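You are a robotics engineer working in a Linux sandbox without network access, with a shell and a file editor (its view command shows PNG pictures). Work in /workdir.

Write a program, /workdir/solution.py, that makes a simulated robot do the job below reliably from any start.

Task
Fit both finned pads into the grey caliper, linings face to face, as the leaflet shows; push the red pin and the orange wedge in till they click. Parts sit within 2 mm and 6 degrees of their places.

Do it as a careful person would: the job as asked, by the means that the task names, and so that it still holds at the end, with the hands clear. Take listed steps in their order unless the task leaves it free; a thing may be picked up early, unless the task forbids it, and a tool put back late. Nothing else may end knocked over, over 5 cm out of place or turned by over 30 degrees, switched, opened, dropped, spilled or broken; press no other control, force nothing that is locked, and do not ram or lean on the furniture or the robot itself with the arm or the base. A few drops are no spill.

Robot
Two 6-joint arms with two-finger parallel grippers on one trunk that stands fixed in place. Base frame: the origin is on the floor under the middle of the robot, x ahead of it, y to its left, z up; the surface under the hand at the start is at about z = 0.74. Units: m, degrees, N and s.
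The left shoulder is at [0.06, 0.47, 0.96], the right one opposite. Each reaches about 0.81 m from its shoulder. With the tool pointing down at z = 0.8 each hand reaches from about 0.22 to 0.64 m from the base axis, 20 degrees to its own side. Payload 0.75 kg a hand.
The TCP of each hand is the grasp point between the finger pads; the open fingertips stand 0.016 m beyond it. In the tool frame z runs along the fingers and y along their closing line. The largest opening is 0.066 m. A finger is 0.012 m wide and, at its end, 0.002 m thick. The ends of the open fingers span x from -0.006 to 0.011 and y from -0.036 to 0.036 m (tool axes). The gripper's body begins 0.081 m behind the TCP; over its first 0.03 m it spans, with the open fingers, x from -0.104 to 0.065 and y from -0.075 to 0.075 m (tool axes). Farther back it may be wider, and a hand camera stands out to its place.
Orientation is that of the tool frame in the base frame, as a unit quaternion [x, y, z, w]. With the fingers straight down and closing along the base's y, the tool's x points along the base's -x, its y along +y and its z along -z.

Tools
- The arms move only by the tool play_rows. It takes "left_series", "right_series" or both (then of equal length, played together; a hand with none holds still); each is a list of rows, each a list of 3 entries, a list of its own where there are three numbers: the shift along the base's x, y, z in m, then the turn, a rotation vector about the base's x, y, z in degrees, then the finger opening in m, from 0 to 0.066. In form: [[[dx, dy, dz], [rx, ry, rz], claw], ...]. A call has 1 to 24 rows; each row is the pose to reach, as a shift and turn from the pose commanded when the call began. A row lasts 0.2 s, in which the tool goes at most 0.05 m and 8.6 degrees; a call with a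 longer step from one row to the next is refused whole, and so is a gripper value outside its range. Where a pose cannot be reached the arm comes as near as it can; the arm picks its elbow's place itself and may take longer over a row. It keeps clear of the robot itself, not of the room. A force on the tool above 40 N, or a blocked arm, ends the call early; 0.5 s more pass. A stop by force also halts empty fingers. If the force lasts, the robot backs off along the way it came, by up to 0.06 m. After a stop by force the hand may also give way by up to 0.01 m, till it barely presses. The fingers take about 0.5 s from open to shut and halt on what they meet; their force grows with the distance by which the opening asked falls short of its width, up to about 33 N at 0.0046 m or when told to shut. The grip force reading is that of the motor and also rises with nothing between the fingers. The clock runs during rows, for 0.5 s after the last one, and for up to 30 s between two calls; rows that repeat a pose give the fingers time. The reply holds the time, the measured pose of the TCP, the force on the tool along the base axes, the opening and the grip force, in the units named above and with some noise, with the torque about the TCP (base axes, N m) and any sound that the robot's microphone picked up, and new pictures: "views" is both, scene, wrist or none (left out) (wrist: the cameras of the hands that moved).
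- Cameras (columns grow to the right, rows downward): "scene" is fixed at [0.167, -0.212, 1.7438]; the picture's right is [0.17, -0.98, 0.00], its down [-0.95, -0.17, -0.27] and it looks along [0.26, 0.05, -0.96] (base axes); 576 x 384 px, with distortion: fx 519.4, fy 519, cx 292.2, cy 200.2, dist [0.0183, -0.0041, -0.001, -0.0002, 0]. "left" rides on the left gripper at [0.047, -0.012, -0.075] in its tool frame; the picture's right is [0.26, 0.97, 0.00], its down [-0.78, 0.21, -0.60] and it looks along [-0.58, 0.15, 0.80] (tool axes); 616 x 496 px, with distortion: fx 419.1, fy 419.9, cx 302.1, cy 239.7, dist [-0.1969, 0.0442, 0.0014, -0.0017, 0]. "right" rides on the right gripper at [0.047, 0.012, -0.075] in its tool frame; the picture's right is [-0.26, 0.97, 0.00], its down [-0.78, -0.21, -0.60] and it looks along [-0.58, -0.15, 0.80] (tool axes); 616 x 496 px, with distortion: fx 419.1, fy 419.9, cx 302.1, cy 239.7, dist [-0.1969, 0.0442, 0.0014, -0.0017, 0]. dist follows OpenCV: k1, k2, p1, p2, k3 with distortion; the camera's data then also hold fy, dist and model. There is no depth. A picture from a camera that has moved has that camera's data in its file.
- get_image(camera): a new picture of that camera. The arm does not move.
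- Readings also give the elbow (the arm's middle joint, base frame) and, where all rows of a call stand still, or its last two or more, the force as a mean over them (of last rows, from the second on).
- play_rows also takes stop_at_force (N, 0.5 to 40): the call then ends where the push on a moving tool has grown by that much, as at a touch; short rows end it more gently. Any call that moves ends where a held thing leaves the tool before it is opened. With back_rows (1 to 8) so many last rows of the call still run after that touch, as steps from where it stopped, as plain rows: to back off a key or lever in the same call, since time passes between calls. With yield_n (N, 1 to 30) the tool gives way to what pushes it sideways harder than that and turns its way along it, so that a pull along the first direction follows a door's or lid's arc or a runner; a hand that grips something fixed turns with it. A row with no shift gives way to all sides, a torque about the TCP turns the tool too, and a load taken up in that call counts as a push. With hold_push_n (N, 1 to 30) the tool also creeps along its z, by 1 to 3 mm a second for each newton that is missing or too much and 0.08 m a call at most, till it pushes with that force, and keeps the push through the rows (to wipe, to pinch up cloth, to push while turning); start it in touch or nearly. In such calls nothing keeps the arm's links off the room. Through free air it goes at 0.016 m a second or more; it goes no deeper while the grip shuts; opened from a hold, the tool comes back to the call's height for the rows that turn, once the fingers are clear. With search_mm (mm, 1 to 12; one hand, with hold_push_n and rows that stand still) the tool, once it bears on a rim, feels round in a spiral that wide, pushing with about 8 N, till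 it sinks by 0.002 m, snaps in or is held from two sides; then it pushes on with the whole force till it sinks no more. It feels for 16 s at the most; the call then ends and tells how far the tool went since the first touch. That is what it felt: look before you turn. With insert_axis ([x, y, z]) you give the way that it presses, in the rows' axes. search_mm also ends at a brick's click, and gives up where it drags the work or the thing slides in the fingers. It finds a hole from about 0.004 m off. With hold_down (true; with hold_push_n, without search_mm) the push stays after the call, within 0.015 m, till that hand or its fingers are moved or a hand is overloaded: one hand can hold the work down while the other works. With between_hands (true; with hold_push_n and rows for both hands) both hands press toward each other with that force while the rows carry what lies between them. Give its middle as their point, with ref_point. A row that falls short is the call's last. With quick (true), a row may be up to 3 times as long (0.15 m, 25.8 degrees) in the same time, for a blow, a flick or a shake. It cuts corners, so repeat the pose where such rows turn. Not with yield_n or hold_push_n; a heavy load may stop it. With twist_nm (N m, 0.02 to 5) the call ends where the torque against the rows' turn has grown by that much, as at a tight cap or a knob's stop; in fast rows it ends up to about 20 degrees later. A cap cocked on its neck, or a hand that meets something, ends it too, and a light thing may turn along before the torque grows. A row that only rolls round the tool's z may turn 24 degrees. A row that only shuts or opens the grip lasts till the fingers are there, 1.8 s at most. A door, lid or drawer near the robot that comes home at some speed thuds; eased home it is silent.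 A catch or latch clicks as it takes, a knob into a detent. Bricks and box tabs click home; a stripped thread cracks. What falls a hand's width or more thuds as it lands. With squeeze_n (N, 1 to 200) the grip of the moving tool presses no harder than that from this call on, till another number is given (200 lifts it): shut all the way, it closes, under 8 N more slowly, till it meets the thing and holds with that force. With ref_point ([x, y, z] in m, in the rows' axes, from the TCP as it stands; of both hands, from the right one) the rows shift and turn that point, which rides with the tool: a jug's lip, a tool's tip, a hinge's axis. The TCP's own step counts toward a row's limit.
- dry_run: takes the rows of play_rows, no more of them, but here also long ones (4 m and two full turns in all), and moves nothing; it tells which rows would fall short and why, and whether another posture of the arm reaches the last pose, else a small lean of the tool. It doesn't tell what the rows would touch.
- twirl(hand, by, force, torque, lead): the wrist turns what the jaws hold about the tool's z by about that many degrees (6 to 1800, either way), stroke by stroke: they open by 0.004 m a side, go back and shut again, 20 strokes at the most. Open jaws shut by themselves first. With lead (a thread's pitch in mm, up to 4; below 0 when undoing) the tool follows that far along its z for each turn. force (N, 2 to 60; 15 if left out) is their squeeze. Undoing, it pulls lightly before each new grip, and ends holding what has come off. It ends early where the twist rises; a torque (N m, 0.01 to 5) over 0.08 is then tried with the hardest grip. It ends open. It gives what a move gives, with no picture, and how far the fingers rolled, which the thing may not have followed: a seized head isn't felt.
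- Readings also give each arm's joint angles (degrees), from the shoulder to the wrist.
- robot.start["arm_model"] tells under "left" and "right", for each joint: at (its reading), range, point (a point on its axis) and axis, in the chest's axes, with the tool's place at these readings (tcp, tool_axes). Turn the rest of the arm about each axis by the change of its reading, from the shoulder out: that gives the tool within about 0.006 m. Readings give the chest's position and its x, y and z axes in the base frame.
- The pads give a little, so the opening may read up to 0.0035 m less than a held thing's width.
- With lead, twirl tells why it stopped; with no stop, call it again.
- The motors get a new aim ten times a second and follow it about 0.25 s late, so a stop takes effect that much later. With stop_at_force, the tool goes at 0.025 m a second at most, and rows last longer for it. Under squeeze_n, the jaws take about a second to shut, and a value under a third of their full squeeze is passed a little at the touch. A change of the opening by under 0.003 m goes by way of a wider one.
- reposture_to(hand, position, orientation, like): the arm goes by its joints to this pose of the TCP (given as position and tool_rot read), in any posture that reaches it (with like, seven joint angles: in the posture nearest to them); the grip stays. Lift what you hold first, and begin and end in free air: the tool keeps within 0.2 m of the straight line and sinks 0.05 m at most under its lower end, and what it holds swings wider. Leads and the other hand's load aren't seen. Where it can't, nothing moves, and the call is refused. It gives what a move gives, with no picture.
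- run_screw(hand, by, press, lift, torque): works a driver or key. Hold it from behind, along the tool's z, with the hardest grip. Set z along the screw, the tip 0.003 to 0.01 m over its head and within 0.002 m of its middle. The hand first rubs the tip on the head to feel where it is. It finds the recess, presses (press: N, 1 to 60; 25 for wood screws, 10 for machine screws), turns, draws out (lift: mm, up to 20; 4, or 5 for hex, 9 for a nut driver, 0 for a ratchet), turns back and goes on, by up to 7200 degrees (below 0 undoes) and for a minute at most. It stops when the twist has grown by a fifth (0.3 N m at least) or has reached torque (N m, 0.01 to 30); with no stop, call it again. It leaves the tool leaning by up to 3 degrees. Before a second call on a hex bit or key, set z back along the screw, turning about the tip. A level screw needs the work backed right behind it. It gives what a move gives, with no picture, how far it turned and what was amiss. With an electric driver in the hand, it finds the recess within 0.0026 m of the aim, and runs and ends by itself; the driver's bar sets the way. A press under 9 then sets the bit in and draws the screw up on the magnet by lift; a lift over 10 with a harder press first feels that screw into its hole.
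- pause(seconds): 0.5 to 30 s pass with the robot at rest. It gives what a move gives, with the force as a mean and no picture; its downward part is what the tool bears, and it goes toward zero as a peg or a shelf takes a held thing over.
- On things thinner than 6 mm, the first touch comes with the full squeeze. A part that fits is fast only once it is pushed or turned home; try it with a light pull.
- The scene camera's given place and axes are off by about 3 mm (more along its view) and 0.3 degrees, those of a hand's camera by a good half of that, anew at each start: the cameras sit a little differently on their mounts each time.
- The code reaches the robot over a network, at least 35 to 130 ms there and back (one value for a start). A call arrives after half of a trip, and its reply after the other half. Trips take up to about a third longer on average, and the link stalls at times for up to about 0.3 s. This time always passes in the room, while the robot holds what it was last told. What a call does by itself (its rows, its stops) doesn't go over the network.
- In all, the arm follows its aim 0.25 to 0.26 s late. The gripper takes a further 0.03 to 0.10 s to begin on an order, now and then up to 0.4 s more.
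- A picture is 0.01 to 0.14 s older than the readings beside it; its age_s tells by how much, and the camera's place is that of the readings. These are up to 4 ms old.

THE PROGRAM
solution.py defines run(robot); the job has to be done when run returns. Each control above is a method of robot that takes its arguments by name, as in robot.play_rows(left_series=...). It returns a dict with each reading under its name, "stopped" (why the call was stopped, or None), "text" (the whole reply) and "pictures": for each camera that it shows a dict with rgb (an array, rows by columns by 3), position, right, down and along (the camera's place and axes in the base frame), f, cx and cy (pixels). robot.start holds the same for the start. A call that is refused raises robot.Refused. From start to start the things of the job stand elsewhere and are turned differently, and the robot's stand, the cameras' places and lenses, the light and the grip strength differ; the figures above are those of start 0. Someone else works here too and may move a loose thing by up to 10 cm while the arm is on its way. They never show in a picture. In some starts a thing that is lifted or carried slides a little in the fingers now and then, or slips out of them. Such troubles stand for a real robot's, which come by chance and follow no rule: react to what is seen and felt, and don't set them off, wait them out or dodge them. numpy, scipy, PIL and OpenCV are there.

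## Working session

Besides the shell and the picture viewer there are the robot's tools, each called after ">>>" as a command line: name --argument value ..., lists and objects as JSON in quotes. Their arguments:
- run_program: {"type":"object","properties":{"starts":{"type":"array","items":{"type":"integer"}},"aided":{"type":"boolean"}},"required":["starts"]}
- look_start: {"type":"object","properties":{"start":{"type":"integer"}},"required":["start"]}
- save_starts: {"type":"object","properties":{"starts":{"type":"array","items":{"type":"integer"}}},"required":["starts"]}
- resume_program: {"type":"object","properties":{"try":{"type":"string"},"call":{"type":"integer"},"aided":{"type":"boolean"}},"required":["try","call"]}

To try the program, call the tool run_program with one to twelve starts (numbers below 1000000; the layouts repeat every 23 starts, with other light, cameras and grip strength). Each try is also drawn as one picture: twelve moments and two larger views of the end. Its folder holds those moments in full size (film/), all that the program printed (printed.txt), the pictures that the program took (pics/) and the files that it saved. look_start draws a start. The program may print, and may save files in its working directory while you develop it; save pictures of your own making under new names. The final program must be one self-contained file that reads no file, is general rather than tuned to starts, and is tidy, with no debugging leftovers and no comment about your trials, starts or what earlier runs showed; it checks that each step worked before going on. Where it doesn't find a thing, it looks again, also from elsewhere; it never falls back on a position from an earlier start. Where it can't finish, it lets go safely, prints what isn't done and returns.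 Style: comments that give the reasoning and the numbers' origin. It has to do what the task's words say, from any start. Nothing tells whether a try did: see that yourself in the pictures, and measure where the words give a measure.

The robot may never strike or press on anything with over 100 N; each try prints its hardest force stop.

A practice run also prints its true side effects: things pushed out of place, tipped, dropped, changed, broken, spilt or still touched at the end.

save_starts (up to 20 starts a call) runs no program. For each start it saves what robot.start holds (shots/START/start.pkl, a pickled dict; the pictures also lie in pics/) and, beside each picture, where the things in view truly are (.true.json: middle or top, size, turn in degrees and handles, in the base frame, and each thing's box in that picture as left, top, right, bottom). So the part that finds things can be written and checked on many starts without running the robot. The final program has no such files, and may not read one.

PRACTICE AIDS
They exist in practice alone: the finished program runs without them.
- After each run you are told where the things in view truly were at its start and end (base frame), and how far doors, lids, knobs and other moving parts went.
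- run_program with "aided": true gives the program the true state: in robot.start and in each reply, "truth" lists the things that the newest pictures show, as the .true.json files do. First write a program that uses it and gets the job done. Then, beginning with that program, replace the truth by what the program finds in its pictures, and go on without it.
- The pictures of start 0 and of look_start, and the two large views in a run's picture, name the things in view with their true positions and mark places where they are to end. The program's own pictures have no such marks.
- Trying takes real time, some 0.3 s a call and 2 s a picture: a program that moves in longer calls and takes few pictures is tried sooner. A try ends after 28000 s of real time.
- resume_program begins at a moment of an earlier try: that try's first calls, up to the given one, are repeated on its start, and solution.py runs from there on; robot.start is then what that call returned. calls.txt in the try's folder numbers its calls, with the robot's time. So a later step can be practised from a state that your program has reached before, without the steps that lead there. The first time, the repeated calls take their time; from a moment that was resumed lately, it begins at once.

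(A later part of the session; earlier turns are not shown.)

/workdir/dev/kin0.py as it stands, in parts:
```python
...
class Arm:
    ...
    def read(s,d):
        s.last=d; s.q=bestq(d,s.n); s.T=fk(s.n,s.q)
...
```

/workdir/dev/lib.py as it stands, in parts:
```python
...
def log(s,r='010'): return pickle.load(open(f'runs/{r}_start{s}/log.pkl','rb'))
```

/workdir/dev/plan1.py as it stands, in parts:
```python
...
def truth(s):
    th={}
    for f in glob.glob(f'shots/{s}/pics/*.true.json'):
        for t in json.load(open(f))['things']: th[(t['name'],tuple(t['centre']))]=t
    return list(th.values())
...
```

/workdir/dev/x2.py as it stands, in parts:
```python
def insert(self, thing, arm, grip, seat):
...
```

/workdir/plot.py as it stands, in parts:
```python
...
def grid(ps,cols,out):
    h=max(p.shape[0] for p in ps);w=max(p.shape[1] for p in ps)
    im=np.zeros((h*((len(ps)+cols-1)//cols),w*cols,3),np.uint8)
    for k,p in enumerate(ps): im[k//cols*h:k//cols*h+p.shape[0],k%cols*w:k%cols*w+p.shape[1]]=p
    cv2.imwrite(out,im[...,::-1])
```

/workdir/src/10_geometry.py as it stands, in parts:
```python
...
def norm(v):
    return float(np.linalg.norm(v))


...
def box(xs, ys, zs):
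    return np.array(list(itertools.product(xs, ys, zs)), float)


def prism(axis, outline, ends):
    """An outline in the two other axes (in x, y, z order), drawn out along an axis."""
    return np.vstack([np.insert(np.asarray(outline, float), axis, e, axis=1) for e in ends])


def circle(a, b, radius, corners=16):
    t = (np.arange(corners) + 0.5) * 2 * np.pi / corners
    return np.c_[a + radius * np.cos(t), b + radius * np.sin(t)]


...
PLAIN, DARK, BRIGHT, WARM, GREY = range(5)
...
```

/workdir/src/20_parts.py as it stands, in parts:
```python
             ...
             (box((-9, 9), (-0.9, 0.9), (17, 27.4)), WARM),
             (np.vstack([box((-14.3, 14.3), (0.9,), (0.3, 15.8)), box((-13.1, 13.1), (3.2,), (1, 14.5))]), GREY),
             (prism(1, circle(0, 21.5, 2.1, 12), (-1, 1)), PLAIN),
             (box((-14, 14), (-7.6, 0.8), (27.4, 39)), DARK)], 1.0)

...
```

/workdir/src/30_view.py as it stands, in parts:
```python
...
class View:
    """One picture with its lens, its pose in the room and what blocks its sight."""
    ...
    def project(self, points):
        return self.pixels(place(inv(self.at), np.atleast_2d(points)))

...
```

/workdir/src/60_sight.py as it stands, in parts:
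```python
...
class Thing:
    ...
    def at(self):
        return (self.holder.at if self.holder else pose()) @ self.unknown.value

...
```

```bash
cd /workdir && cat dev/x2.py dev/hooks.py dev/build.py dev/show.py dev/moves.py dev/plan1.py dev/lib.py dev/x3.py dev/draw.py
```

```text
def insert(self, thing, arm, grip, seat):
    tool=inv(thing.unknown.value)
    R=min(seat.turns,key=lambda R:self.seat_cost(arm,seat,R,tool)+0.001*norm(rotvec(R)))
    def goal(short): return self.caliper.at @ seat.at(R,short) @ inv(thing.unknown.value)
    def look(tag):
        thing.loosen(0.3,(.7,1.5,.7),grip.point); f=self.watch(arm,thing)
        _say(tag,'rel',gap(inv(self.caliper.at)@thing.at,seat.at(R)),'in hand',gap(inv(thing.unknown.value)@shift(TIPS),grip.tool@shift(TIPS)),'F',_R[0].last[arm.name+'_wrist_force'],'w',arm.width)
    self.travel(arm,arm.nearest(goal(seat.mouth+20))); look('hover'); _say(arm.q)
    for _ in range(2):
        arm.settle(goal(seat.mouth+4)); look('near')
    rel=self.release(thing,seat,R,inv(thing.unknown.value),grip); _say('release',rel)
    for short in (seat.mouth-4,seat.mouth-12,rel or 0):
        arm.glide(goal(short),2,free=False); look('in %.0f'%short)
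    if thing.shape is not PAD:
        for over in (3,6,10,15):
            c=arm.clicks
            arm.glide(goal(-over),2,free=False); _say('push',over,gap(inv(self.caliper.at)@thing.at,seat.at(R)),_R[0].last[arm.name+'_wrist_force']); look('pushed')
            if arm.clicks>c: break
    arm.grip(grip.width+6)
    thing.put(self.caliper.at@seat.at(R),0.5+3*np.abs(seat.way),2,self.caliper)
    arm.glide(arm.at@shift(-35*Z)); arm.opening=WIDE
    for k in range(2):
        v=self.look_at(thing,170,[arm],[v] if k else []); self.see(v,self.caliper); self.see(v,thing); _say('seated',gap(thing.unknown.value,seat.at(R)))
def run(robot):
    j=Job(robot); j.find_all(j.survey()); loose=list(j.pads)
    for t in j.things: _say(t.name,t.middle)
    for seat,things in zip(j.seats,(loose,loose,[j.pin],[j.wedge])):
        for _ in range(3):
            th,arm,g,T,cost=j.plan(things,seat)
            v=j.look_at(th,190,[arm]); j.see_fixtures(v,th.middle); j.see(v,th)
            if th.shape is PAD: T=j.resting(th,th.at,v); _say('rest',gap(T,th.at),angle(T[:3,2],Z)); th.unknown.value=T
            th,arm,g,T,cost=j.plan([th],seat); _say('plan',seat.name,arm.name,angle(g.tool[:3,2],-Z),T is not None,cost)
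            j.take(th,arm,g,25); _say('taken',arm.width,gap(inv(th.unknown.value)@shift(TIPS),g.tool@shift(TIPS)))
            if T is None: break
            j.lay_down(th,arm,g,T)
        insert(j,th,arm,g,seat); things.remove(th)
    j.travel(arm,arm.parked)

# ================================================================ development hooks
import pickle as _pk, time as _time
np.set_printoptions(precision=2, suppress=True, linewidth=200)
class _Robot:
    def __init__(s, r):
        s.r = r; s.start = r.start; s.Refused = r.Refused; s.n = 0; s.log = [('start', {}, r.start)]; s.last = r.start; s.truth = r.start.get('truth')
    def __getattr__(s, name):
        def f(**k):
            d = getattr(s.r, name)(**k); s.n += 1; s.log.append((name, k, d)); s.last = d
            if d.get('pictures'): s.truth = d.get('truth')
            extra = [l for l in d['text'].split('\n') if not l.startswith(('t:', 'left_', 'right_', 'chest', 'left joints', 'right joints', 'pic')) and l.strip()]
            if extra: _say('!!', extra)
            return d
        return f
_R = [None]; _IMS = []
_TR = []; _print = print; _ECHO = [False]
def _say(*a):
    _TR.append('[%d %.0fs] ' % (_R[0].n, _R[0].last['t']) + ' '.join(map(str, a)))
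    if _ECHO[0]: _print(_TR[-1])
def print(*a): _say('>>', *a); _print(*a)
def _draw(view, shape, T, others, label):
    o = Outline(view, shape, T, others); px = view.project(place(T, shape.corners))
    bx = np.r_[np.clip(px.min(0) - 25, 0, [560, 440]), np.clip(px.max(0) + 25, 50, view.free.shape[::-1])].astype(int)
    bx[2:] = np.maximum(bx[2:], bx[:2] + 50)
    s = min(300 / (bx[2] - bx[0]), 300 / (bx[3] - bx[1]))
    im = cv2.resize(view.rgb[bx[1]:bx[3], bx[0]:bx[2]], None, fx=s, fy=s, interpolation=cv2.INTER_CUBIC); im = (255 * np.clip(im / 255, 0, 1) ** .65).astype('uint8')
    for p, w in zip(o.pixels, o.support()):
        cv2.circle(im, tuple(np.round(((p - bx[:2] + .5) * s - .5) * 8).astype(int)), 6, (0, 255, 0) if w > .3 else (255, 0, 255), -1, cv2.LINE_AA, 3)
    cv2.putText(im, '#%d ' % len(_IMS) + label, (2, 12), 0, .42, (255, 255, 0)); _IMS.append(im)
_see = Sight.see
def _see2(self, view, thing, *a, **k):
    before = inv(view.arm.camera(view.q)) @ thing.at
    f = _see(self, view, thing, *a, **k)
    after = inv(view.arm.camera(view.q)) @ thing.at; M = shift(thing.shape.middle)
    _say('  see #%d' % len(_IMS), view.arm.name[0], thing.name, '%.2f n%d' % (f.score, f.count) if f else 'NOT SEEN', gap(view.at @ after @ M, view.at @ before @ M).round(1) if f else '')
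    _draw(view, thing.shape, thing.at, self.others(thing), '[%d] %s %.2f' % (_R[0].n, thing.name, f.score if f else 0))
    return f
Sight.see = _see2
_follow = Arm.follow
_MOVES = []
def _follow2(self, path, *a, **k):
    q0 = self.q
    try: _follow(self, path, *a, **k)
    finally: _MOVES.append(dict(n=_R[0].n, arm=self.name, q0=q0, goal=path[-1], q=self.q, cmd=self.command, lag=self.lag.copy(), rows=len(path)))
Arm.follow = _follow2
def _wrap(cls, name):
    old = getattr(cls, name, None)
    if old is None: return
    def new(self, *a, **k):
        _say(name, *[getattr(x, 'name', None) or (x if isinstance(x, (int, float, str)) else '') for x in a]); return old(self, *a, **k)
    setattr(cls, name, new)
_run = run
def run(robot):
    _R[0] = r = _Robot(robot); t0 = _time.process_time()
    try: _run(r)
    finally:
        _say('end; cpu %.0fs' % (_time.process_time() - t0))
        if getattr(robot, 'offline', False) is not True:
            for n, k, d in r.log:
                for p in (d.get('pictures') or {}).values(): p['rgb'] = cv2.imencode('.png', np.asarray(p['rgb'], 'uint8'))[1]
            _pk.dump(dict(log=r.log, ims=[cv2.imencode('.jpg', i)[1] for i in _IMS], moves=_MOVES), open('log.pkl', 'wb'))
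            open('trace.txt', 'w').write('\n'.join(_TR) + '\n')
import sys,glob
fs=sorted(glob.glob('src/*.py'))+[f'dev/{a}.py' for a in sys.argv[1:]]
s=''.join(open(f).read().strip('\n')+'\n\n\n' for f in fs).rstrip('\n')+'\n'
compile(s,'solution.py','exec'); open('solution.py','w').write(s); print(s.count('\n'),'lines')
# show.py run start [overlay numbers | pN for the picture of call N]
import sys,pickle,glob,os,cv2,numpy as np; sys.path.insert(0,'.')
from plot import grid
for f in glob.glob('v/*.png'): os.remove(f)
F='runs/%s_start%s/'%(sys.argv[1].zfill(3),sys.argv[2]); D=pickle.load(open(F+'log.pkl','rb')); ims=[];big=False
for a in sys.argv[3:] or ['0-999']:
    if a[0]=='p':
        for p in D['log'][int(a[1:])][2]['pictures'].values():
            im=(255*(cv2.imdecode(p['rgb'],1)/255.)**.7).astype('uint8'); cv2.putText(im,a,(2,12),0,.5,(255,255,0)); ims.append(im); big=True
    else:
        r=list(map(int,a.split('-'))); ims+=[cv2.imdecode(i,1) for i in D['ims'][r[0]:r[-1]+1]]
grid(ims,min(len(ims),3 if big else 6),'v/a.png')
import pickle,numpy as np,sys
np.set_printoptions(precision=2,suppress=True,linewidth=200)
D=pickle.load(open('runs/%s_start%s/log.pkl'%(sys.argv[1].zfill(3),sys.argv[2]),'rb'))
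a,b=(int(sys.argv[3]),int(sys.argv[4])) if len(sys.argv)>3 else (0,9999)
for m in D['moves']:
    if a<=m['n']<=b: print(m['n'],m['arm'][0],m['goal'].round().astype(int),'step',(m['goal']-m['q0']).round(1),'miss',m['goal']-m['q'],D['log'][m['n']][2][m['arm']+'_wrist_force'])
from lib import *
class R: start=log(1)[0]['d']
def truth(s):
    th={}
    for f in glob.glob(f'shots/{s}/pics/*.true.json'):
        for t in json.load(open(f))['things']: th[(t['name'],tuple(t['centre']))]=t
    return list(th.values())
def world(s):
    j=Job(R); T=truth(s); g=lambda n:[t for t in T if t['name']==n]; c=lambda t:1000*np.array(t['centre'])
    p=c(g('chain box')[0])+[125,310,0] if g('chain box') else c(g('bar end stopper')[0])+[100,-362,0] if g('bar end stopper') else c(g('pad board')[0])+[50,-135,0]
    j.caliper.put(shift([p[0],p[1],740]),1,1)
    for th,n in((j.pad_board,'pad board'),(j.pin_board,'pin board')):
        t=g(n)[0]; th.put(pose(rz(t['yaw']+90),[*c(t)[:2],740]),1,1)
    t=(g('brake leaflet') or [dict(centre={11:[.715,.1,0],16:[.71,-.11,0]}.get(s,[.69,-.03,0]),yaw=-90)])[0]
    j.leaflet.put(pose(rz(t['yaw']+90),[*c(t)[:2],740])@shift([-96.5,0,0]),1,1)
    j.pin.put(j.pin_board.at@shift([-35,-21.3,26]),1,1); j.wedge.put(j.pin_board.at@shift([35,0,12]),1,1)
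    for pad,t in zip(j.pads,g('finned pad')):
        M=pose(rz(t['yaw']+90)@rx(t['tilt']),c(t))@shift(-PAD.middle); M[2,3]+=max(0,740-place(M,PAD.corners)[:,2].min()); pad.put(M,1,1)
    return j
def lean(g): return angle(g.tool[:3,2],-Z)
def job(s):
    j=world(s); o='%2d %s '%(s,j.caliper.at[:2,3]); loose=list(j.pads); t0=time.time()
    for seat,things in zip(j.seats,(loose,loose,[j.pin],[j.wedge])):
        try:
            for _ in range(3):
                th,arm,g,T,cost=j.plan(things,seat); o+='%s%.0f(%.1f)'%(arm.name[0],lean(g),cost)
                if T is None: break
                th.put(T,1,1); o+='>'
        except Trouble as e: o+='FAIL '+str(e)[:20]; th=things[0]
        th.put(j.caliper.at@seat.at(seat.turns[0]),1,1,j.caliper); things.remove(th); o+=' | '
    return o+'%.0fs'%(time.time()-t0)
if __name__=='__main__':
    import multiprocessing as mp
    for r in mp.Pool(2).imap(job,[int(a) for a in sys.argv[1:]] or range(23)): print(r,flush=True)
import os; os.environ['OMP_NUM_THREADS']=os.environ['OPENBLAS_NUM_THREADS']='1'
import sys,pickle,glob,time,json; sys.path.insert(0,'.')
for f in sorted(glob.glob('src/*.py')): exec(compile(open(f).read(),f,'exec'))
from plot import grid,panel
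exec(open('dev/draw.py').read())
np.set_printoptions(precision=2,suppress=True,linewidth=190)
STARTS=[1,2,3,4,5,6,9,10,11,12,16,18]
def log(s,r='010'): return pickle.load(open(f'runs/{r}_start{s}/log.pkl','rb'))
def run(robot):
    import pickle
    c=Cell(robot); rng=np.random.default_rng(0); out=[]
    for a in sorted(c.arms, key=lambda arm: -arm.side * arm.at[1, 3]): a.park()
    a=c.arms[0]; q0=np.array([20,40,71,90,41,70.]); a.follow([q0])
    def rec(mode,goal,cmds,way):
        b=a.q; a._play(cmds); out.append(dict(mode=mode,goal=goal,q0=b,q=a.q,cmd=cmds[-1],way=way))
    # band edges
    E={1:[],-1:[]}
    for k in range(8):
        s=(-1)**k; base=a.command; g=q0+dead_band(q0)[0]+a.lag[0]+s*(dead_band(q0)[1]+0.8)
        rec('edge',g,[base+(g-base)*t for t in (.3,.6,.8,.9,.95,1,1)],s); E[s].append(a.command-a.q)
    hi,lo=np.mean(E[1],0),np.mean(E[-1],0); mid,half=(hi+lo)/2,(hi-lo)/2; print(mid,half,dead_band(q0),np.std(E[1],0),np.std(E[-1],0))
    for mode in ('jump','ramp','wrist','wrist0','far','far1'):
        for k in range(16):
            T=shift(rng.normal(size=3)*.8)@forward(q0); g=backward(T); way=np.sign(g-a.q); q=a.q
            if mode=='jump': rec(mode,g,[g+mid+way*half]*2,way)
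            if mode=='ramp':
                s=q+mid+way*np.maximum(half-.25,0); e=g+mid+way*half; rec(mode,g,[s,s]+[s+(e-s)*t for t in (.4,.8,1,1)],way)
            if mode.startswith('wrist'):
                J=jacobian(q); use=[0,3,4,5]; W=np.array([1,1,1,.2,.2,.2]); d=np.zeros(6); d[use]=np.linalg.lstsq(J[:,use]*W[:,None],gap(T,forward(q))*W,rcond=None)[0]
                way=np.sign(d); rec(mode,g,[q+d+mid+way*half*(mode=='wrist')]*(2 if mode=='wrist' else 6),way)
            if mode.startswith('far'):
                way=np.array([1,1,1,1,1,-1]); s=g-way*[.25,.6,.6,1,.6,1]; a._play([s+mid-way*half]*2); e=g+mid+way*half; s=s+mid+way*half*.8
                rec(mode,g,[s+(e-s)*t for t in ((0,.4,.7,.9,1,1) if mode=='far' else (0,1))],way)
            if k%2: rec('rest',a.q,[a.q+mid],0)
    pickle.dump(out,open('x3.pkl','wb'))
    for mode in ('jump','ramp','wrist','wrist0','far','far1','rest'):
        M=np.array([np.r_[gap(forward(o['goal']),forward(o['q'])),o['goal']-o['q']] for o in out if o['mode']==mode]); print(mode,'mean',M.mean(0)[:3],'sd',M.std(0))
def draw(view,items,bx=None,s=3,g=0.7,size=None):
    os_=[Outline(view,sh,T,*o) for sh,T,*o in items]
    px=np.vstack([o.pixels for o in os_])
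    if bx is None:
        if not len(px): px=np.array([[0,0],[616,496.]])
        bx=np.r_[np.maximum(px.min(0)-12,0),np.minimum(px.max(0)+12,view.free.shape[::-1])].astype(int)
    if size: s=min(size[0]/(bx[2]-bx[0]),size[1]/(bx[3]-bx[1]))
    im=cv2.resize(view.rgb[bx[1]:bx[3],bx[0]:bx[2]],None,fx=s,fy=s,interpolation=cv2.INTER_CUBIC); im=(255*np.clip(im/255,0,1)**g).astype('uint8')
    for o in os_:
        for p,w in zip(o.pixels,o.support()):
            cv2.circle(im,tuple(np.round(((p-bx[:2]+.5)*s-.5)*8).astype(int)),8,(0,255,0) if w>.3 else (255,0,255),-1,cv2.LINE_AA,3)
    return im
```

View /workdir/start0/pics/000_scene.png

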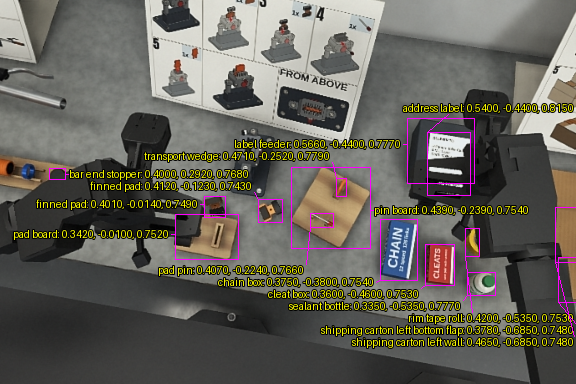

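```bash
cd /workdir && ls runs/013_start1 runs/013_start1/film && cut -c1-200 runs/013_start1/trace.txt | sed -n 1,100p
```

```text
runs/013_start1:
calls.txt
film
film.png
log.pkl
pics
printed.txt
solution.py
trace.txt

runs/013_start1/film:
00_0s.png
01_12s.png
02_34s.png
03_46s.png
04_95s.png
05_108s.png
06_127s.png
07_143s.png
08_172s.png
09_191s.png
10_227s.png
11_242s.png
[15 19s]   see #0 l caliper 0.55 n845 [ 2.2 -0.7 -1.7  0.7  2.4 -0. ]
[15 19s]   see #1 l caliper 0.53 n794 [-2.4 -0.6 -0.1 -0.1  0.2  0. ]
[15 19s]   see #2 r caliper 0.51 n898 [ 3.1 -5.2 -3.6 -0.9 -0.7 -2.9]
[17 29s]   see #3 l caliper 0.62 n745 [-0.2 -0.6  0.5 -0.1  0.  -0. ]
[19 34s]   see #4 l caliper 0.55 n727 [-0.2  2.6 -1.9  0.3  0.2  0.1]
[21 40s]   see #5 l caliper 0.59 n914 [ 0.   0.2 -0.   0.  -0.  -0. ]
[25 50s]   see #6 r caliper 0.54 n823 [-1.3  1.1  0.3  0.1  0.1  0. ]
[27 54s]   see #7 r caliper 0.48 n721 [-0.2 -0.9 -1.8 -0.2  0.1  0. ]
[29 60s]   see #8 r caliper 0.51 n895 [ 1.   0.1  0.3  0.2 -0.2 -0.1]
[29 60s]   see #9 r pin board 0.60 n330 [ 0.1 -0.4 -2.3  0.2  0.   0. ]
[29 60s]   see #10 l pad board 0.60 n340 [ 0.1  0.7 -2.2 -0.  -0.   0. ]
[29 60s] caliper [450.55  78.83 793.2 ]
[29 60s] leaflet [664.46 186.29 872.75]
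[29 60s] pad board [313.16 119.09 752.  ]
[29 60s] pin board [328.58 -62.15 754.12]
[29 60s] pad [360.17  46.75 747.16]
[29 60s] pad [496.75 203.24 747.23]
[29 60s] pin [293.39 -62.95 765.76]
[29 60s] wedge [363.29 -57.83 779.09]
[32 98s]   see #11 l pad 0.57 n300 [ 1.2 -0.1 -1.3 -1.9 -2.2  0.1]
[32 98s] rest [-0.01 -0.01  0.82  0.    0.    0.  ] 77.77815442788516
[32 98s] plan first pad left 59.99999999999999 False 0.8277777777777778
[34 102s]   see #12 l pad 0.52 n250 [-0.6  0.1 -1.2  1.3  2.4  0.1]
[42 112s]   see #13 l pad 0.52 n243 [ 0.3  0.1 -0.2  0.1 -0.   0. ]
[50 121s]   see #14 l pad 0.45 n181 [ 0.8 -0.9  0.9  0.5 -0.3 -0.4]
[50 121s] taken 26.700000000000003 [ 0.01 -0.87  0.37 -0.04  0.18  0.91]
[52 128s]   see #15 l caliper 0.63 n379 [-0.1  0.5 -0.  -0.   0.  -0. ]
[52 128s]   see #16 l pad 0.53 n181 [-0.   0.1 -0.   0.   0.  -0. ]
[52 128s] hover rel [-2.76 -1.01 44.48 -0.12 -0.11 -0.35] in hand [ 0.03 -0.92  0.42 -0.05  0.15  0.91] F [-5.4, 3.0, -2.7] w 26.700000000000003
[52 128s] [-28.02  32.12  96.35 -81.98  52.13 -65.  ]
[60 137s]   see #17 l caliper 0.60 n333 [ 0.2 -0.1  0.2 -0.   0.  -0. ]
[60 137s]   see #18 l pad 0.51 n181 [-0.   0.  -0.1  0.3 -0.   0.1]
[60 137s] near rel [-0.79 -0.04 30.96  0.3   0.05  0.17] in hand [ 0.03 -0.89  0.49 -0.35  0.18  0.84] F [-5.9, 1.6, -2.1] w 26.700000000000003
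[68 145s]   see #19 l caliper 0.60 n334 [-0.   0.   0.1 -0.  -0.  -0. ]
[68 145s]   see #20 l pad 0.50 n181 [ 0. -0. -0. -0. -0.  0.]
[68 145s] near rel [ 0.12  0.51 30.08  0.23  0.43  0.18] in hand [ 0.04 -0.89  0.49 -0.33  0.2   0.82] F [-5.2, 1.8, -1.8] w 26.700000000000003
[68 145s] release 8
[70 147s]   see #21 l caliper 0.61 n281 [-0.  -0.   0.2 -0.   0.  -0. ]
[70 147s]   see #22 l pad 0.50 n179 [-0.  -0.  -0.   0.1  0.  -0.1]
[70 147s] in 22 rel [-0.11 -0.65 21.11  0.32  0.03 -0.21] in hand [ 0.04 -0.85  0.55 -0.42  0.17  0.89] F [0.3, 0.3, -2.4] w 26.700000000000003
[72 150s]   see #23 l caliper 0.61 n255 [ 0.1 -0.1  0.1 -0.   0.  -0. ]
[72 150s]   see #24 l pad 0.52 n175 [ 0.  -0.  -0.  -0.2  0.  -0. ]
[72 150s] in 14 rel [-0.04 -0.72 15.13  0.06  0.12  0.07] in hand [ 0.03 -0.89  0.54 -0.22  0.15  0.89] F [-2.2, 2.1, -3.3] w 26.700000000000003
[74 153s]   see #25 l pad 0.51 n132 [-0.   0.1 -0.5  3.1  0.2  0. ]
[74 153s] in 8 rel [-0.62  1.01  7.53  3.15  0.59  0.12] in hand [ 0.01 -0.26  1.24 -3.33 -0.06  0.84] F [-2.8, 0.1, -2.6] w 26.700000000000003
[78 159s]   see #26 l caliper 0.60 n711 [-0.   0.2 -0.   0.  -0.   0. ]
[78 159s]   see #27 l pad 0.48 n100 [-1.1 -1.9 -0.6 -0.9  4.1 -0.1]
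[78 159s] seated [-2.41 -2.17 -0.61 -0.92  4.1  -0.12]
[80 163s]   see #28 l caliper 0.53 n697 [ 0.1 -0.1  0.1 -0.  -0.  -0. ]
[80 163s]   see #29 l pad 0.44 n146 [ 0.9  1.1 -0.1  1.  -1.1 -0. ]
[80 163s] seated [-1.3  -1.03 -0.62  0.14  2.97 -0.12]
[84 174s]   see #30 r pad board 0.47 n243 [-0.9  1.2  1.4  0.1 -0.1  0. ]
[84 174s]   see #31 r pin board 0.58 n172 [-1.  -1.9  1.2 -0.1  0.1  0. ]
[84 174s]   see #32 r pad 0.53 n311 [ -0.6   0.7  -2.1  -0.9 -16.6   2.5]
[84 174s] rest [ 0.05 -0.06  5.46  0.    0.    0.  ] 95.92555140110747
[84 174s] plan second pad right 68.0 False 2.508551834837766
[87 182s]   see #33 r caliper 0.46 n369 [-0.1 -0.8  0.1 -0.  -0.1  0. ]
[87 182s]   see #34 r pad board 0.46 n132 [-0.3  0.2  2.2  0.  -1.   0.5]
[87 182s]   see #35 r pad 0.45 n237 [-1.6  0.2 -4.8  1.5 19.7 -0.8]
[90 187s]   see #36 r caliper 0.47 n268 [ 0.   0.7 -0.  -0.  -0.1  0.1]
[90 187s]   see #37 r pad 0.49 n254 [ 1.   0.3 -0.8 -0.5  0.6 -0.1]
[100 199s]   see #38 r pad 0.44 n188 [ 1.3 -0.7  1.5 -0.6  0.4 -0.2]
[100 199s] taken 26.700000000000003 [-0.26 -2.04  1.8   0.34  0.5  -0.34]
[102 205s]   see #39 r caliper 0.58 n413 [-1.1 -0.2 -0.3 -0.   0.1 -0. ]
[102 205s]   see #40 r pad 0.51 n186 [ 0.1 -0.   0.2  0.2  0.1  0.1]
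[102 205s] hover rel [ 2.88  2.8  52.69  0.9  -0.42  0.6 ] in hand [-0.16 -2.13  1.59  0.51  0.61 -0.48] F [2.4, 0.0, -0.8] w 26.700000000000003
[102 205s] [43.32 48.2  69.18 86.39 41.15 74.3 ]
[110 214s]   see #41 r caliper 0.53 n301 [-0.2  0.   0.   0.   0.  -0. ]
[110 214s]   see #42 r pad 0.52 n165 [ 0.1 -0.3 -0.  -1.8 -0.4 -0.7]
[110 214s] near rel [-0.82 -1.83 28.62 -1.97 -0.2  -0.63] in hand [-0.12 -1.92  1.76 -1.32  0.21  0.21] F [-1.1, -0.4, -2.1] w 26.700000000000003
[118 222s]   see #43 r caliper 0.56 n318 [ 0. -0. -0.  0.  0. -0.]
[118 222s]   see #44 r pad 0.54 n188 [-0.   0.1 -0.   0.3 -0.1 -0. ]
[118 222s] near rel [-1.5   0.04 30.65  0.34  0.04  0.27] in hand [-0.17 -1.9   1.78 -1.    0.16  0.22] F [1.9, 3.0, -2.1] w 26.700000000000003
[118 222s] release 2
[120 224s]   see #45 r caliper 0.54 n281 [-0.  0.  0.  0. -0. -0.]
[120 224s]   see #46 r pad 0.56 n155 [-0.  -0.  -0.1 -0.8  0.1  0.1]
[120 224s] in 22 rel [ 0.44  0.1  23.19 -0.74  0.18  0.  ] in hand [-0.16 -1.71  1.93 -1.75  0.28  0.16] F [6.5, 6.3, -2.4] w 26.700000000000003
[122 227s]   see #47 r caliper 0.54 n275 [-0.  -0.1  0.  -0.   0.  -0. ]
[122 227s]   see #48 r pad 0.57 n151 [-0.  -0.2 -0.1 -0.9  0.2  0.1]
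[122 227s] in 14 rel [-0.29  0.05 21.16 -0.96  0.47  0.35] in hand [-0.16 -1.65  2.08 -2.64  0.47  0.07] F [-10.3, -6.1, -0.8] w 26.700000000000003
[124 231s]   see #49 r pad 0.37 n64 [-0.1  0.3 -0.1  1.1  0.1  0.1]
[124 231s] in 2 rel [-0.85  1.12  4.38  0.85  0.38  0.43] in hand [-0.19 -1.6   2.1  -1.53  0.57  0.  ] F [-10.0, -8.1, 1.2] w 26.700000000000003
[128 239s]   see #50 r caliper 0.57 n544 [ 0.2 -0.3 -0.  -0.1  0.   0. ]
[128 239s]   see #51 r pad 0.36 n84 [-1.   1.8 -0.3  9.4  5.5  1. ]
[128 239s] seated [-2.85  4.97 -0.37  9.42  5.51  0.96]
[130 242s]   see #52 r caliper 0.56 n605 [-0.1 -0.1 -0.   0.   0.   0. ]
[130 242s]   see #53 r pad 0.62 n64 [  2.8   0.2 -10.7   7.2   1.8  -0.2]
[130 242s] seated [ -0.84   7.93 -10.87  16.61   7.24   0.95]
[130 242s] end; cpu 81s
```

```bash
cd /workdir && python3 dev/show.py 13 1 p34 p52 p68 p78 p128 p130
```

```text
(no output)
```

View /workdir/v/a.png

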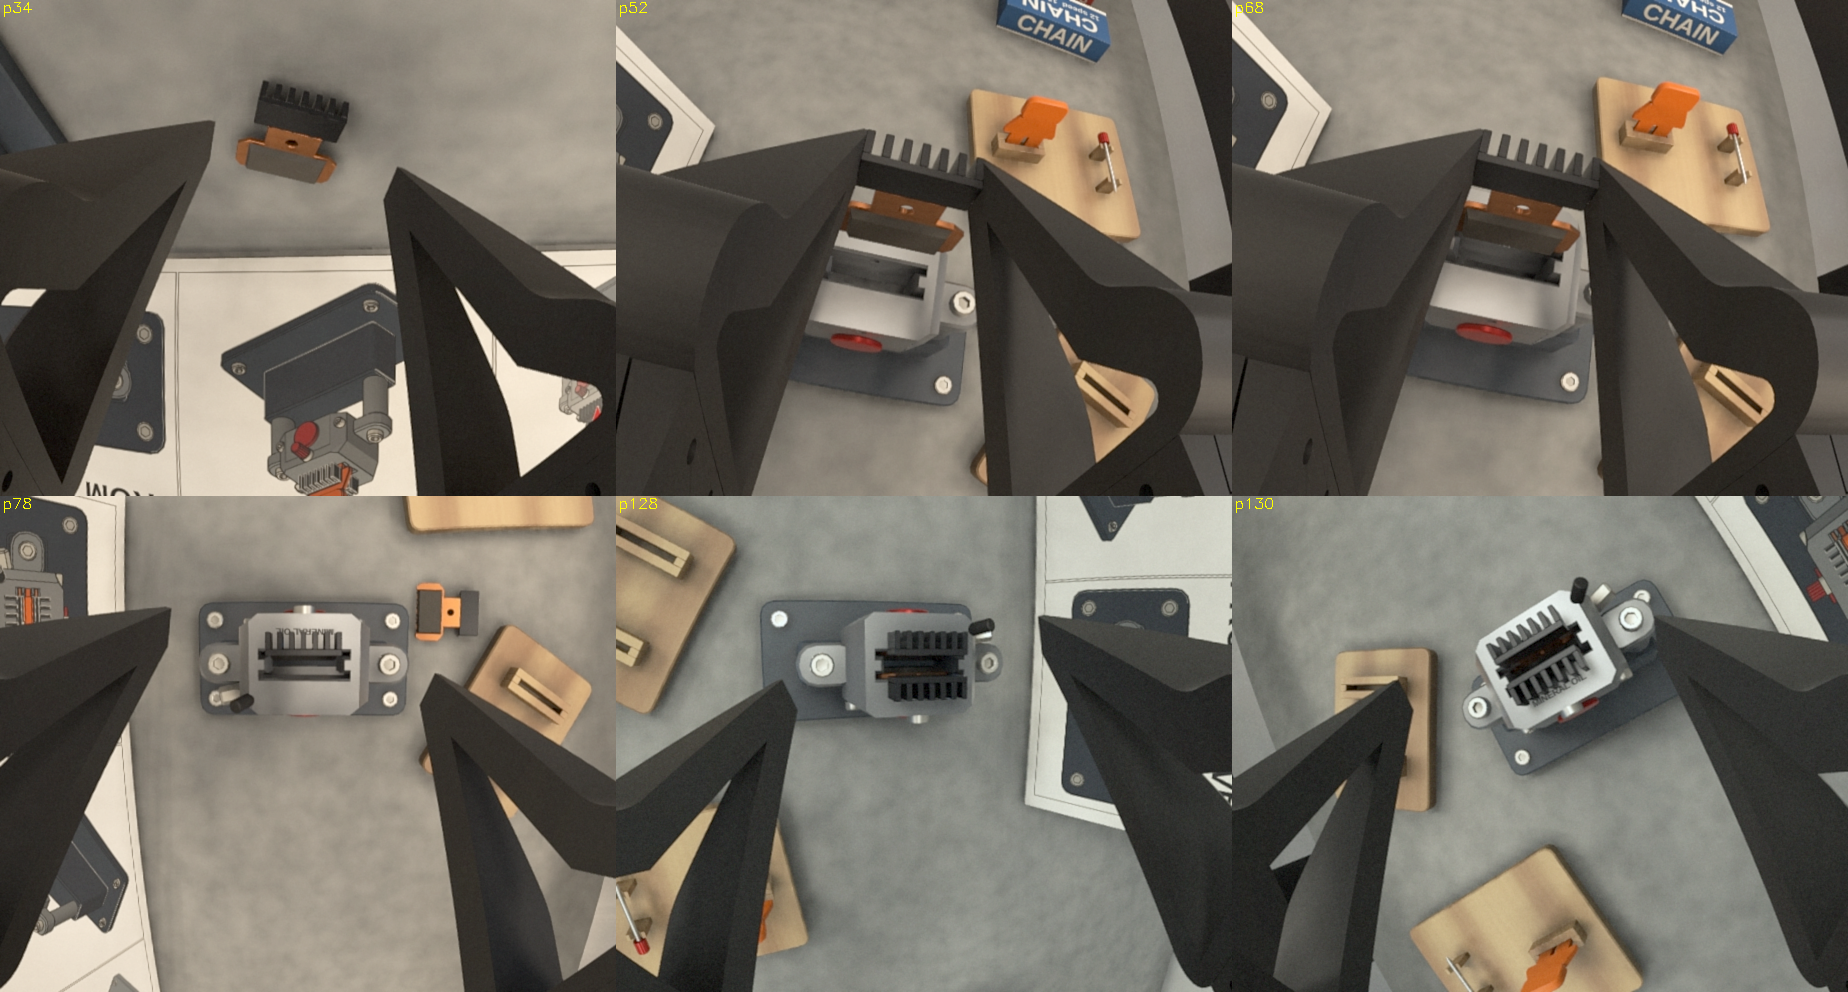

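```bash
cd /workdir && cat dev/ref2.py dev/off1.py plot.py crop.py | head -150
```

```text
import sys; sys.path.insert(0,'dev')
from calfit import *
def refine2(build,P,obs,Ts,priors=None,free=None,spans=(6,6,3,3,2),spacing=1.5,sig=1.0,quiet=False):
    """obs: list of (view, key for build, pose id[, others]); Ts: dict id->pose; priors id->(pose,firm)"""
    P=dict(P); P00=dict(P); free=list(P) if free is None else free; Ts=dict(Ts); ids=list(Ts); n=len(free); N=n+6*len(ids)
    for span in spans:
        cache={}; data=[]
        for v,key,pid,*oth in obs:
            if key not in cache:
                sh=Shape(build(P,key),spacing); m=sh.marks; ia,ib=m[:,0].astype(int),m[:,1].astype(int); D=[]
                for k in free:
                    c=np.vstack([a for a,_ in build({**P,k:P[k]+.01},key)]); d=(c-sh.corners)*100; D.append(d[ia]*(1-m[:,2:3])+d[ib]*m[:,2:3])
                cache[key]=sh,np.array(D).reshape(n,len(m),3)
            sh,D=cache[key]; o=Outline(v,sh,Ts[pid],*oth)
            if not len(o.index): continue
            J=o.slopes(); i=ids.index(pid)
            F=np.c_[np.einsum('kij,ij->ik',D[:,o.index]@Ts[pid][:3,:3].T,J[:,:3]),J]
            data.append((np.r_[np.arange(n),n+6*i+np.arange(6)],F,*o.edges_near(span),o.weight[:,None]))
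        H0=np.zeros((N,N)); H0[:n,:n]=np.eye(n)/sig**2; x0=np.zeros(N); x0[:n]=[P[k]-P00[k] for k in free]
        for i,pid in enumerate(ids):
            s=slice(n+6*i,n+6*i+6)
            if priors and pid in priors: H0[s,s]=priors[pid][1]; x0[s]=gap(Ts[pid],priors[pid][0])
            else: H0[s,s]=np.eye(6)*.01
        x=np.zeros(N)
        for sl in np.geomspace(span/2,max(span/5,.5),8):
            H=H0.copy(); b=-H0@x0
            for ix,F,off,cl,w in data:
                s=cl**2*np.exp(-.5*((off-(F@x[ix])[:,None])/sl)**2); s*=.25*w/(s.sum(1,keepdims=True)+.15)
                H[np.ix_(ix,ix)]+=(F.T*s.sum(1))@F/sl**2; b[ix]+=F.T@(s*off).sum(1)/sl**2
            x=np.linalg.solve(H,b)
        for j,k in enumerate(free): P[k]+=x[j]
        for i,pid in enumerate(ids): Ts[pid]=nudged(Ts[pid],x[n+6*i:n+6*i+6])
    sd=np.sqrt(np.diag(np.linalg.inv(H)))[:n]
    if not quiet: print(', '.join(f'{k}={P[k]:.2f}'+('?' if s>.3 else '') for k,s in zip(free,sd)))
    return P,Ts
STARTS=[1,2,3,4,5,6,9,10,11,12,16,18]
def log(s,r='010'): return pickle.load(open(f'runs/{r}_start{s}/log.pkl','rb'))
def mount(n):
    sg=1 if n=='left' else -1
    u,_,vt=np.linalg.svd(np.array([[.2566*sg,-.7747,-.578],[.9665,.2065*sg,.1524*sg],[.0012*sg,-.5977,.8017]])); return pose(u@vt,[47,-12.3*sg,-75.4])
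from lib import *
class Fake:
    def __init__(s,L): s.start=L[0]['d']; s.next=None
    def play_rows(s,**k): return s.next
def calibrated(s):
    L=log(s); R=Fake(L); B=Belief(); arms={n:Arm(R,n,B) for n in('left','right')}; S=Sight(B); V={'survey':[],'cal':[]}
    for e in L:
        if e['tag'] in V:
            R.next=e['d']; V[e['tag']].append(arms[e['n']].picture())
    for a in arms.values(): a.find_mount([v for v in V['survey'] if v.arm is a])
    c=[]
    for v in V['survey']:
        v.arm.take_up(v); f=S.candidates(v,S.caliper,(390,-200),(570,250)); 
        if f and f[0].score>.33: c.append((f[0].merit,v,inv(v.at)@f[0].at))
    c.sort(key=lambda x:-x[0]); T=c[0][1].at@c[0][2]
    S.caliper.put(pose(rz(heading(T[:,0])),[T[0,3],T[1,3],BENCH]),(20,20,1.5),(.15,.15,5),pivot=np.zeros(3))
    sc=[]
    for m,v,T in c:
        if m>.25: f=S.see(v,S.caliper,[v.arm.camera(v.q)@T]); sc.append(f.score if f else 0)
    for v in V['cal']:
        v.arm.take_up(v); f=S.see(v,S.caliper); sc.append(f.score if f else 0)
    for v in V['survey']: v.at=v.arm.camera(v.q)
    truth={}
    for e in L:
        for t in e['d'].get('truth') or []: truth[(t['name'],tuple(t['centre']))]=t
    return S,V,arms,sc,list(truth.values())
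def job(s):
    t0=time.time(); S,V,arms,sc,truth=calibrated(s); o=['%d %.0fs cal %s %.1f %s'%(s,time.time()-t0,S.caliper.at[:3,3].round(1),heading(S.caliper.at[:,0]),np.round(sc,2))]
    c=S.caliper.at[:2,3]; off=c-(np.round((c+[0,20])/50)*50-[0,20]); lo,hi=c-[240,290],c+[130,310]
    t0=time.time(); S.find_leaflet(V['survey']); lf=[t for t in truth if t['name']=='brake leaflet']
    o.append('  leaflet %.0fs %s %.0f'%(time.time()-t0,S.leaflet.middle.round()-(1000*np.array(lf[0]['centre']) if lf else 0),heading(S.leaflet.at[:,0])-(lf[0]['yaw']+90 if lf else 0)))
    for th,nm in((S.pin_board,'pin board'),(S.pad_board,'pad board'),(S.pads[0],'finned pad')):
        t0=time.time(); fs=sorted([f for v in V['survey'] for f in S.candidates(v,th,lo,hi)],key=lambda f:-f.merit)
        tr=[1000*np.array(t['centre']) for t in truth if t['name']==nm]
        def lab(f):
            d=[norm((place(f.at,th.shape.middle)-t)[:2]-off) for t in tr]; return 'ABCD'[np.argmin(d)] if min(d)<7 else 'x'
        o.append('  %s %.0fs '%(nm,time.time()-t0)+' '.join('%s%s%.0f/%.0f'%(lab(f),'v' if f.at[2,1]<-.3 else '',100*f.merit,100*f.paint) for f in [f for k in 'ABx' for f in [g for g in fs if lab(g)==k][:3 if 'fin' in nm else 2]]))
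        if 'board' in nm: th.put(fs[0].at,1,1)
    return o[0]+'\n'+''.join(o[2:])
if __name__=='__main__':
    import multiprocessing as mp
    for r in mp.Pool(2).imap(job,[int(a) for a in sys.argv[1:]] or STARTS): print(r,flush=True)
import numpy as np, cv2
COL=[(255,0,0),(0,0,255),(0,150,0),(200,0,200),(0,160,200),(120,120,0),(0,0,0)]
def panel(series,title='',w=500,h=330,line=True):
    im=np.full((h,w,3),255,np.uint8)
    X=np.concatenate([np.ravel(s[0]) for s in series]);Y=np.concatenate([np.ravel(s[1]) for s in series])
    x0,x1,y0,y1=X.min(),X.max()+1e-9,Y.min(),Y.max()+1e-9
    f=lambda x,y:(int(50+(x-x0)/(x1-x0)*(w-60)),int(h-25-(y-y0)/(y1-y0)*(h-45)))
    def ticks(a,b):
        s=10**np.floor(np.log10((b-a)/2)); s=s*(5 if (b-a)/s>16 else 2 if (b-a)/s>8 else 1); return np.arange(np.ceil(a/s)*s,b,s)
    for t in ticks(x0,x1): cv2.line(im,f(t,y0),f(t,y1),(220,220,220)); cv2.putText(im,'%.4g'%round(t,6),(f(t,y0)[0]-10,h-8),0,0.4,(0,0,0))
    for t in ticks(y0,y1): cv2.line(im,f(x0,t),f(x1,t),(220,220,220)); cv2.putText(im,'%.4g'%round(t,6),(3,f(x0,t)[1]+4),0,0.4,(0,0,0))
    for k,s in enumerate(series):
        P=[f(x,y) for x,y in zip(s[0],s[1])]
        for p in P: cv2.circle(im,p,2,COL[k%7],-1)
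        if line: cv2.polylines(im,[np.array(P)],False,COL[k%7])
    cv2.putText(im,title,(55,14),0,0.5,(0,0,0)); return im
def grid(ps,cols,out):
    h=max(p.shape[0] for p in ps);w=max(p.shape[1] for p in ps)
    im=np.zeros((h*((len(ps)+cols-1)//cols),w*cols,3),np.uint8)
    for k,p in enumerate(ps): im[k//cols*h:k//cols*h+p.shape[0],k%cols*w:k%cols*w+p.shape[1]]=p
    cv2.imwrite(out,im[...,::-1])
import sys
from PIL import Image
import numpy as np
# crop.py out cols scale gamma  file:x0,y0,x1,y1[,rot] ...
out,cols,sc,g=sys.argv[1],int(sys.argv[2]),float(sys.argv[3]),float(sys.argv[4])
ims=[]
for a in sys.argv[5:]:
    f,b=a.split(':'); b=list(map(int,b.split(',')))
    i=Image.open(f).convert('RGB').crop(b[:4]); i=i.resize((int(i.width*sc),int(i.height*sc)),Image.BICUBIC)
    if len(b)>4: i=i.rotate(b[4],expand=True)
    ims.append(Image.fromarray((255*(np.asarray(i)/255.)**g).astype('uint8')))
w=max(i.width for i in ims);h=max(i.height for i in ims)
im=Image.new('RGB',(w*cols,h*((len(ims)+cols-1)//cols)))
for k,i in enumerate(ims): im.paste(i,(k%cols*w,k//cols*h))
im.save(out)
```

```bash
cd /workdir && cat > dev/zoom.py <<'E'
# zoom.py run start scale call:x0,y0,x1,y1 ...
import sys,pickle,glob,os,cv2,numpy as np; sys.path.insert(0,'.')
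from plot import grid
for f in glob.glob('v/*.png'): os.remove(f)
D=pickle.load(open('runs/%s_start%s/log.pkl'%(sys.argv[1].zfill(3),sys.argv[2]),'rb')); s=float(sys.argv[3]); ims=[]
for a in sys.argv[4:]:
    n,b=a.split(':'); x0,y0,x1,y1=map(int,b.split(','))
    for p in D['log'][int(n)][2]['pictures'].values():
        im=cv2.resize(cv2.imdecode(p['rgb'],1)[y0:y1,x0:x1],None,fx=s,fy=s,interpolation=cv2.INTER_CUBIC)
        im=(255*(im/255.)**.55).astype('uint8'); cv2.putText(im,n,(2,12),0,.5,(255,255,0)); ims.append(im)
grid(ims,min(len(ims),3),'v/a.png')
E
python3 dev/zoom.py 13 1 4 34:225,65,365,195 68:220,120,380,260 78:235,90,385,230
```

```text
(no output)
```

View /workdir/v/a.png

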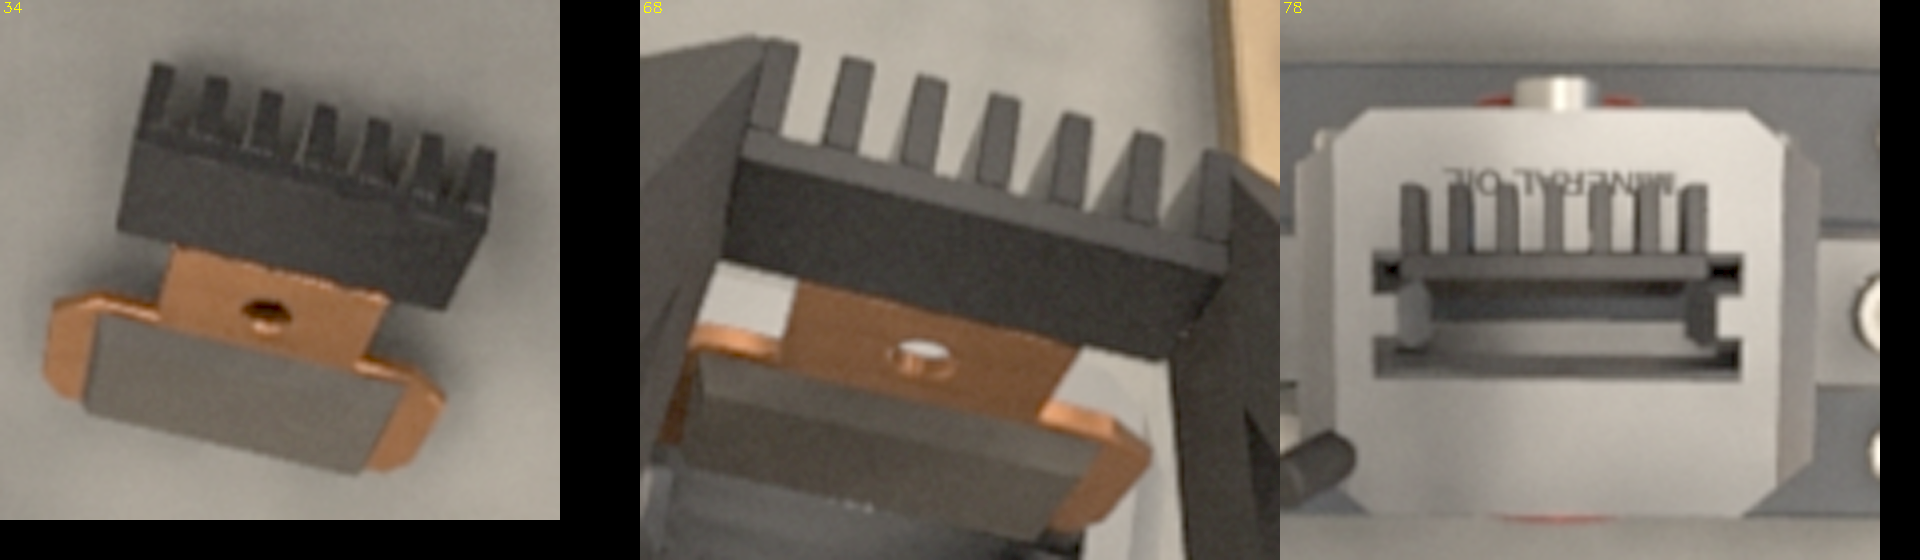

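```bash
cd /workdir && python3 - <<'E'
s=open('src/20_parts.py').read()
s=s.replace("""             (np.vstack([box((-14.3, 14.3), (0.9,), (0.3, 15.8)), box((-13.1, 13.1), (3.2,), (1, 14.5))]), GREY),
             (prism(1, circle(0, 21.5, 2.1, 12), (-1, 1)), PLAIN),
             (box((-14, 14), (-7.6, 0.8), (27.4, 39)), DARK)], 1.0)""","""             (np.vstack([box((-14.2, 14.2), (0.9,), (0.5, 15.2)), box((-13.1, 13.1), (3.2,), (1, 14.7))]), GREY),
             (prism(1, circle(0, 21.5, 2.1, 12), (-1, 1)), PLAIN),
             (box((-14, 14), (-1, 1), (27.4, 39)), DARK)]
            + [(box((x - 1, x + 1), (-7.6, -1), (27.4, 39)), DARK) for x in np.linspace(-13, 13, 7)], 1.0)""")
open('src/20_parts.py','w').write(s)
E
cat > dev/awk.py <<'E'
from lib import *
for f in glob.glob('v/*.png'): os.remove(f)
ims=[]
for s in [2,3,4,6,9,10,12,16,18]:
    L=log(s); truth={}
    for e in L:
        for t in e['d'].get('truth') or []:
            if t['name']=='finned pad': truth[tuple(t['centre'])]=t
    for c,t in truth.items():
        c=1000*np.array(c); best=[]
        for e in L:
            if e['tag'] in('survey','cal'):
                v=View(e['d']['pictures'][e['n']]); p=v.project(c)[0]
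                if 120<p[0]<500 and 50<p[1]<200 or 230<p[0]<370 and 50<p[1]<400: best.append((norm(v.at[:3,3]-c),v,p))
        if not best: continue
        d,v,p=min(best,key=lambda b:b[0]); r=int(55*420/d); im=cv2.getRectSubPix(v.rgb,(2*r,2*r),tuple(map(float,p))); im=cv2.resize(im,(310,310),interpolation=cv2.INTER_CUBIC)
        im=(255*np.clip(im/255,0,1)**.7).astype('uint8'); cv2.putText(im,'%d %s t%.0f'%(s,c.astype(int),t['tilt']),(2,12),0,.5,(255,255,0)); ims.append(im)
grid(ims,6,'v/a.png')
E
python3 dev/awk.py
```

```text
(no output)
```

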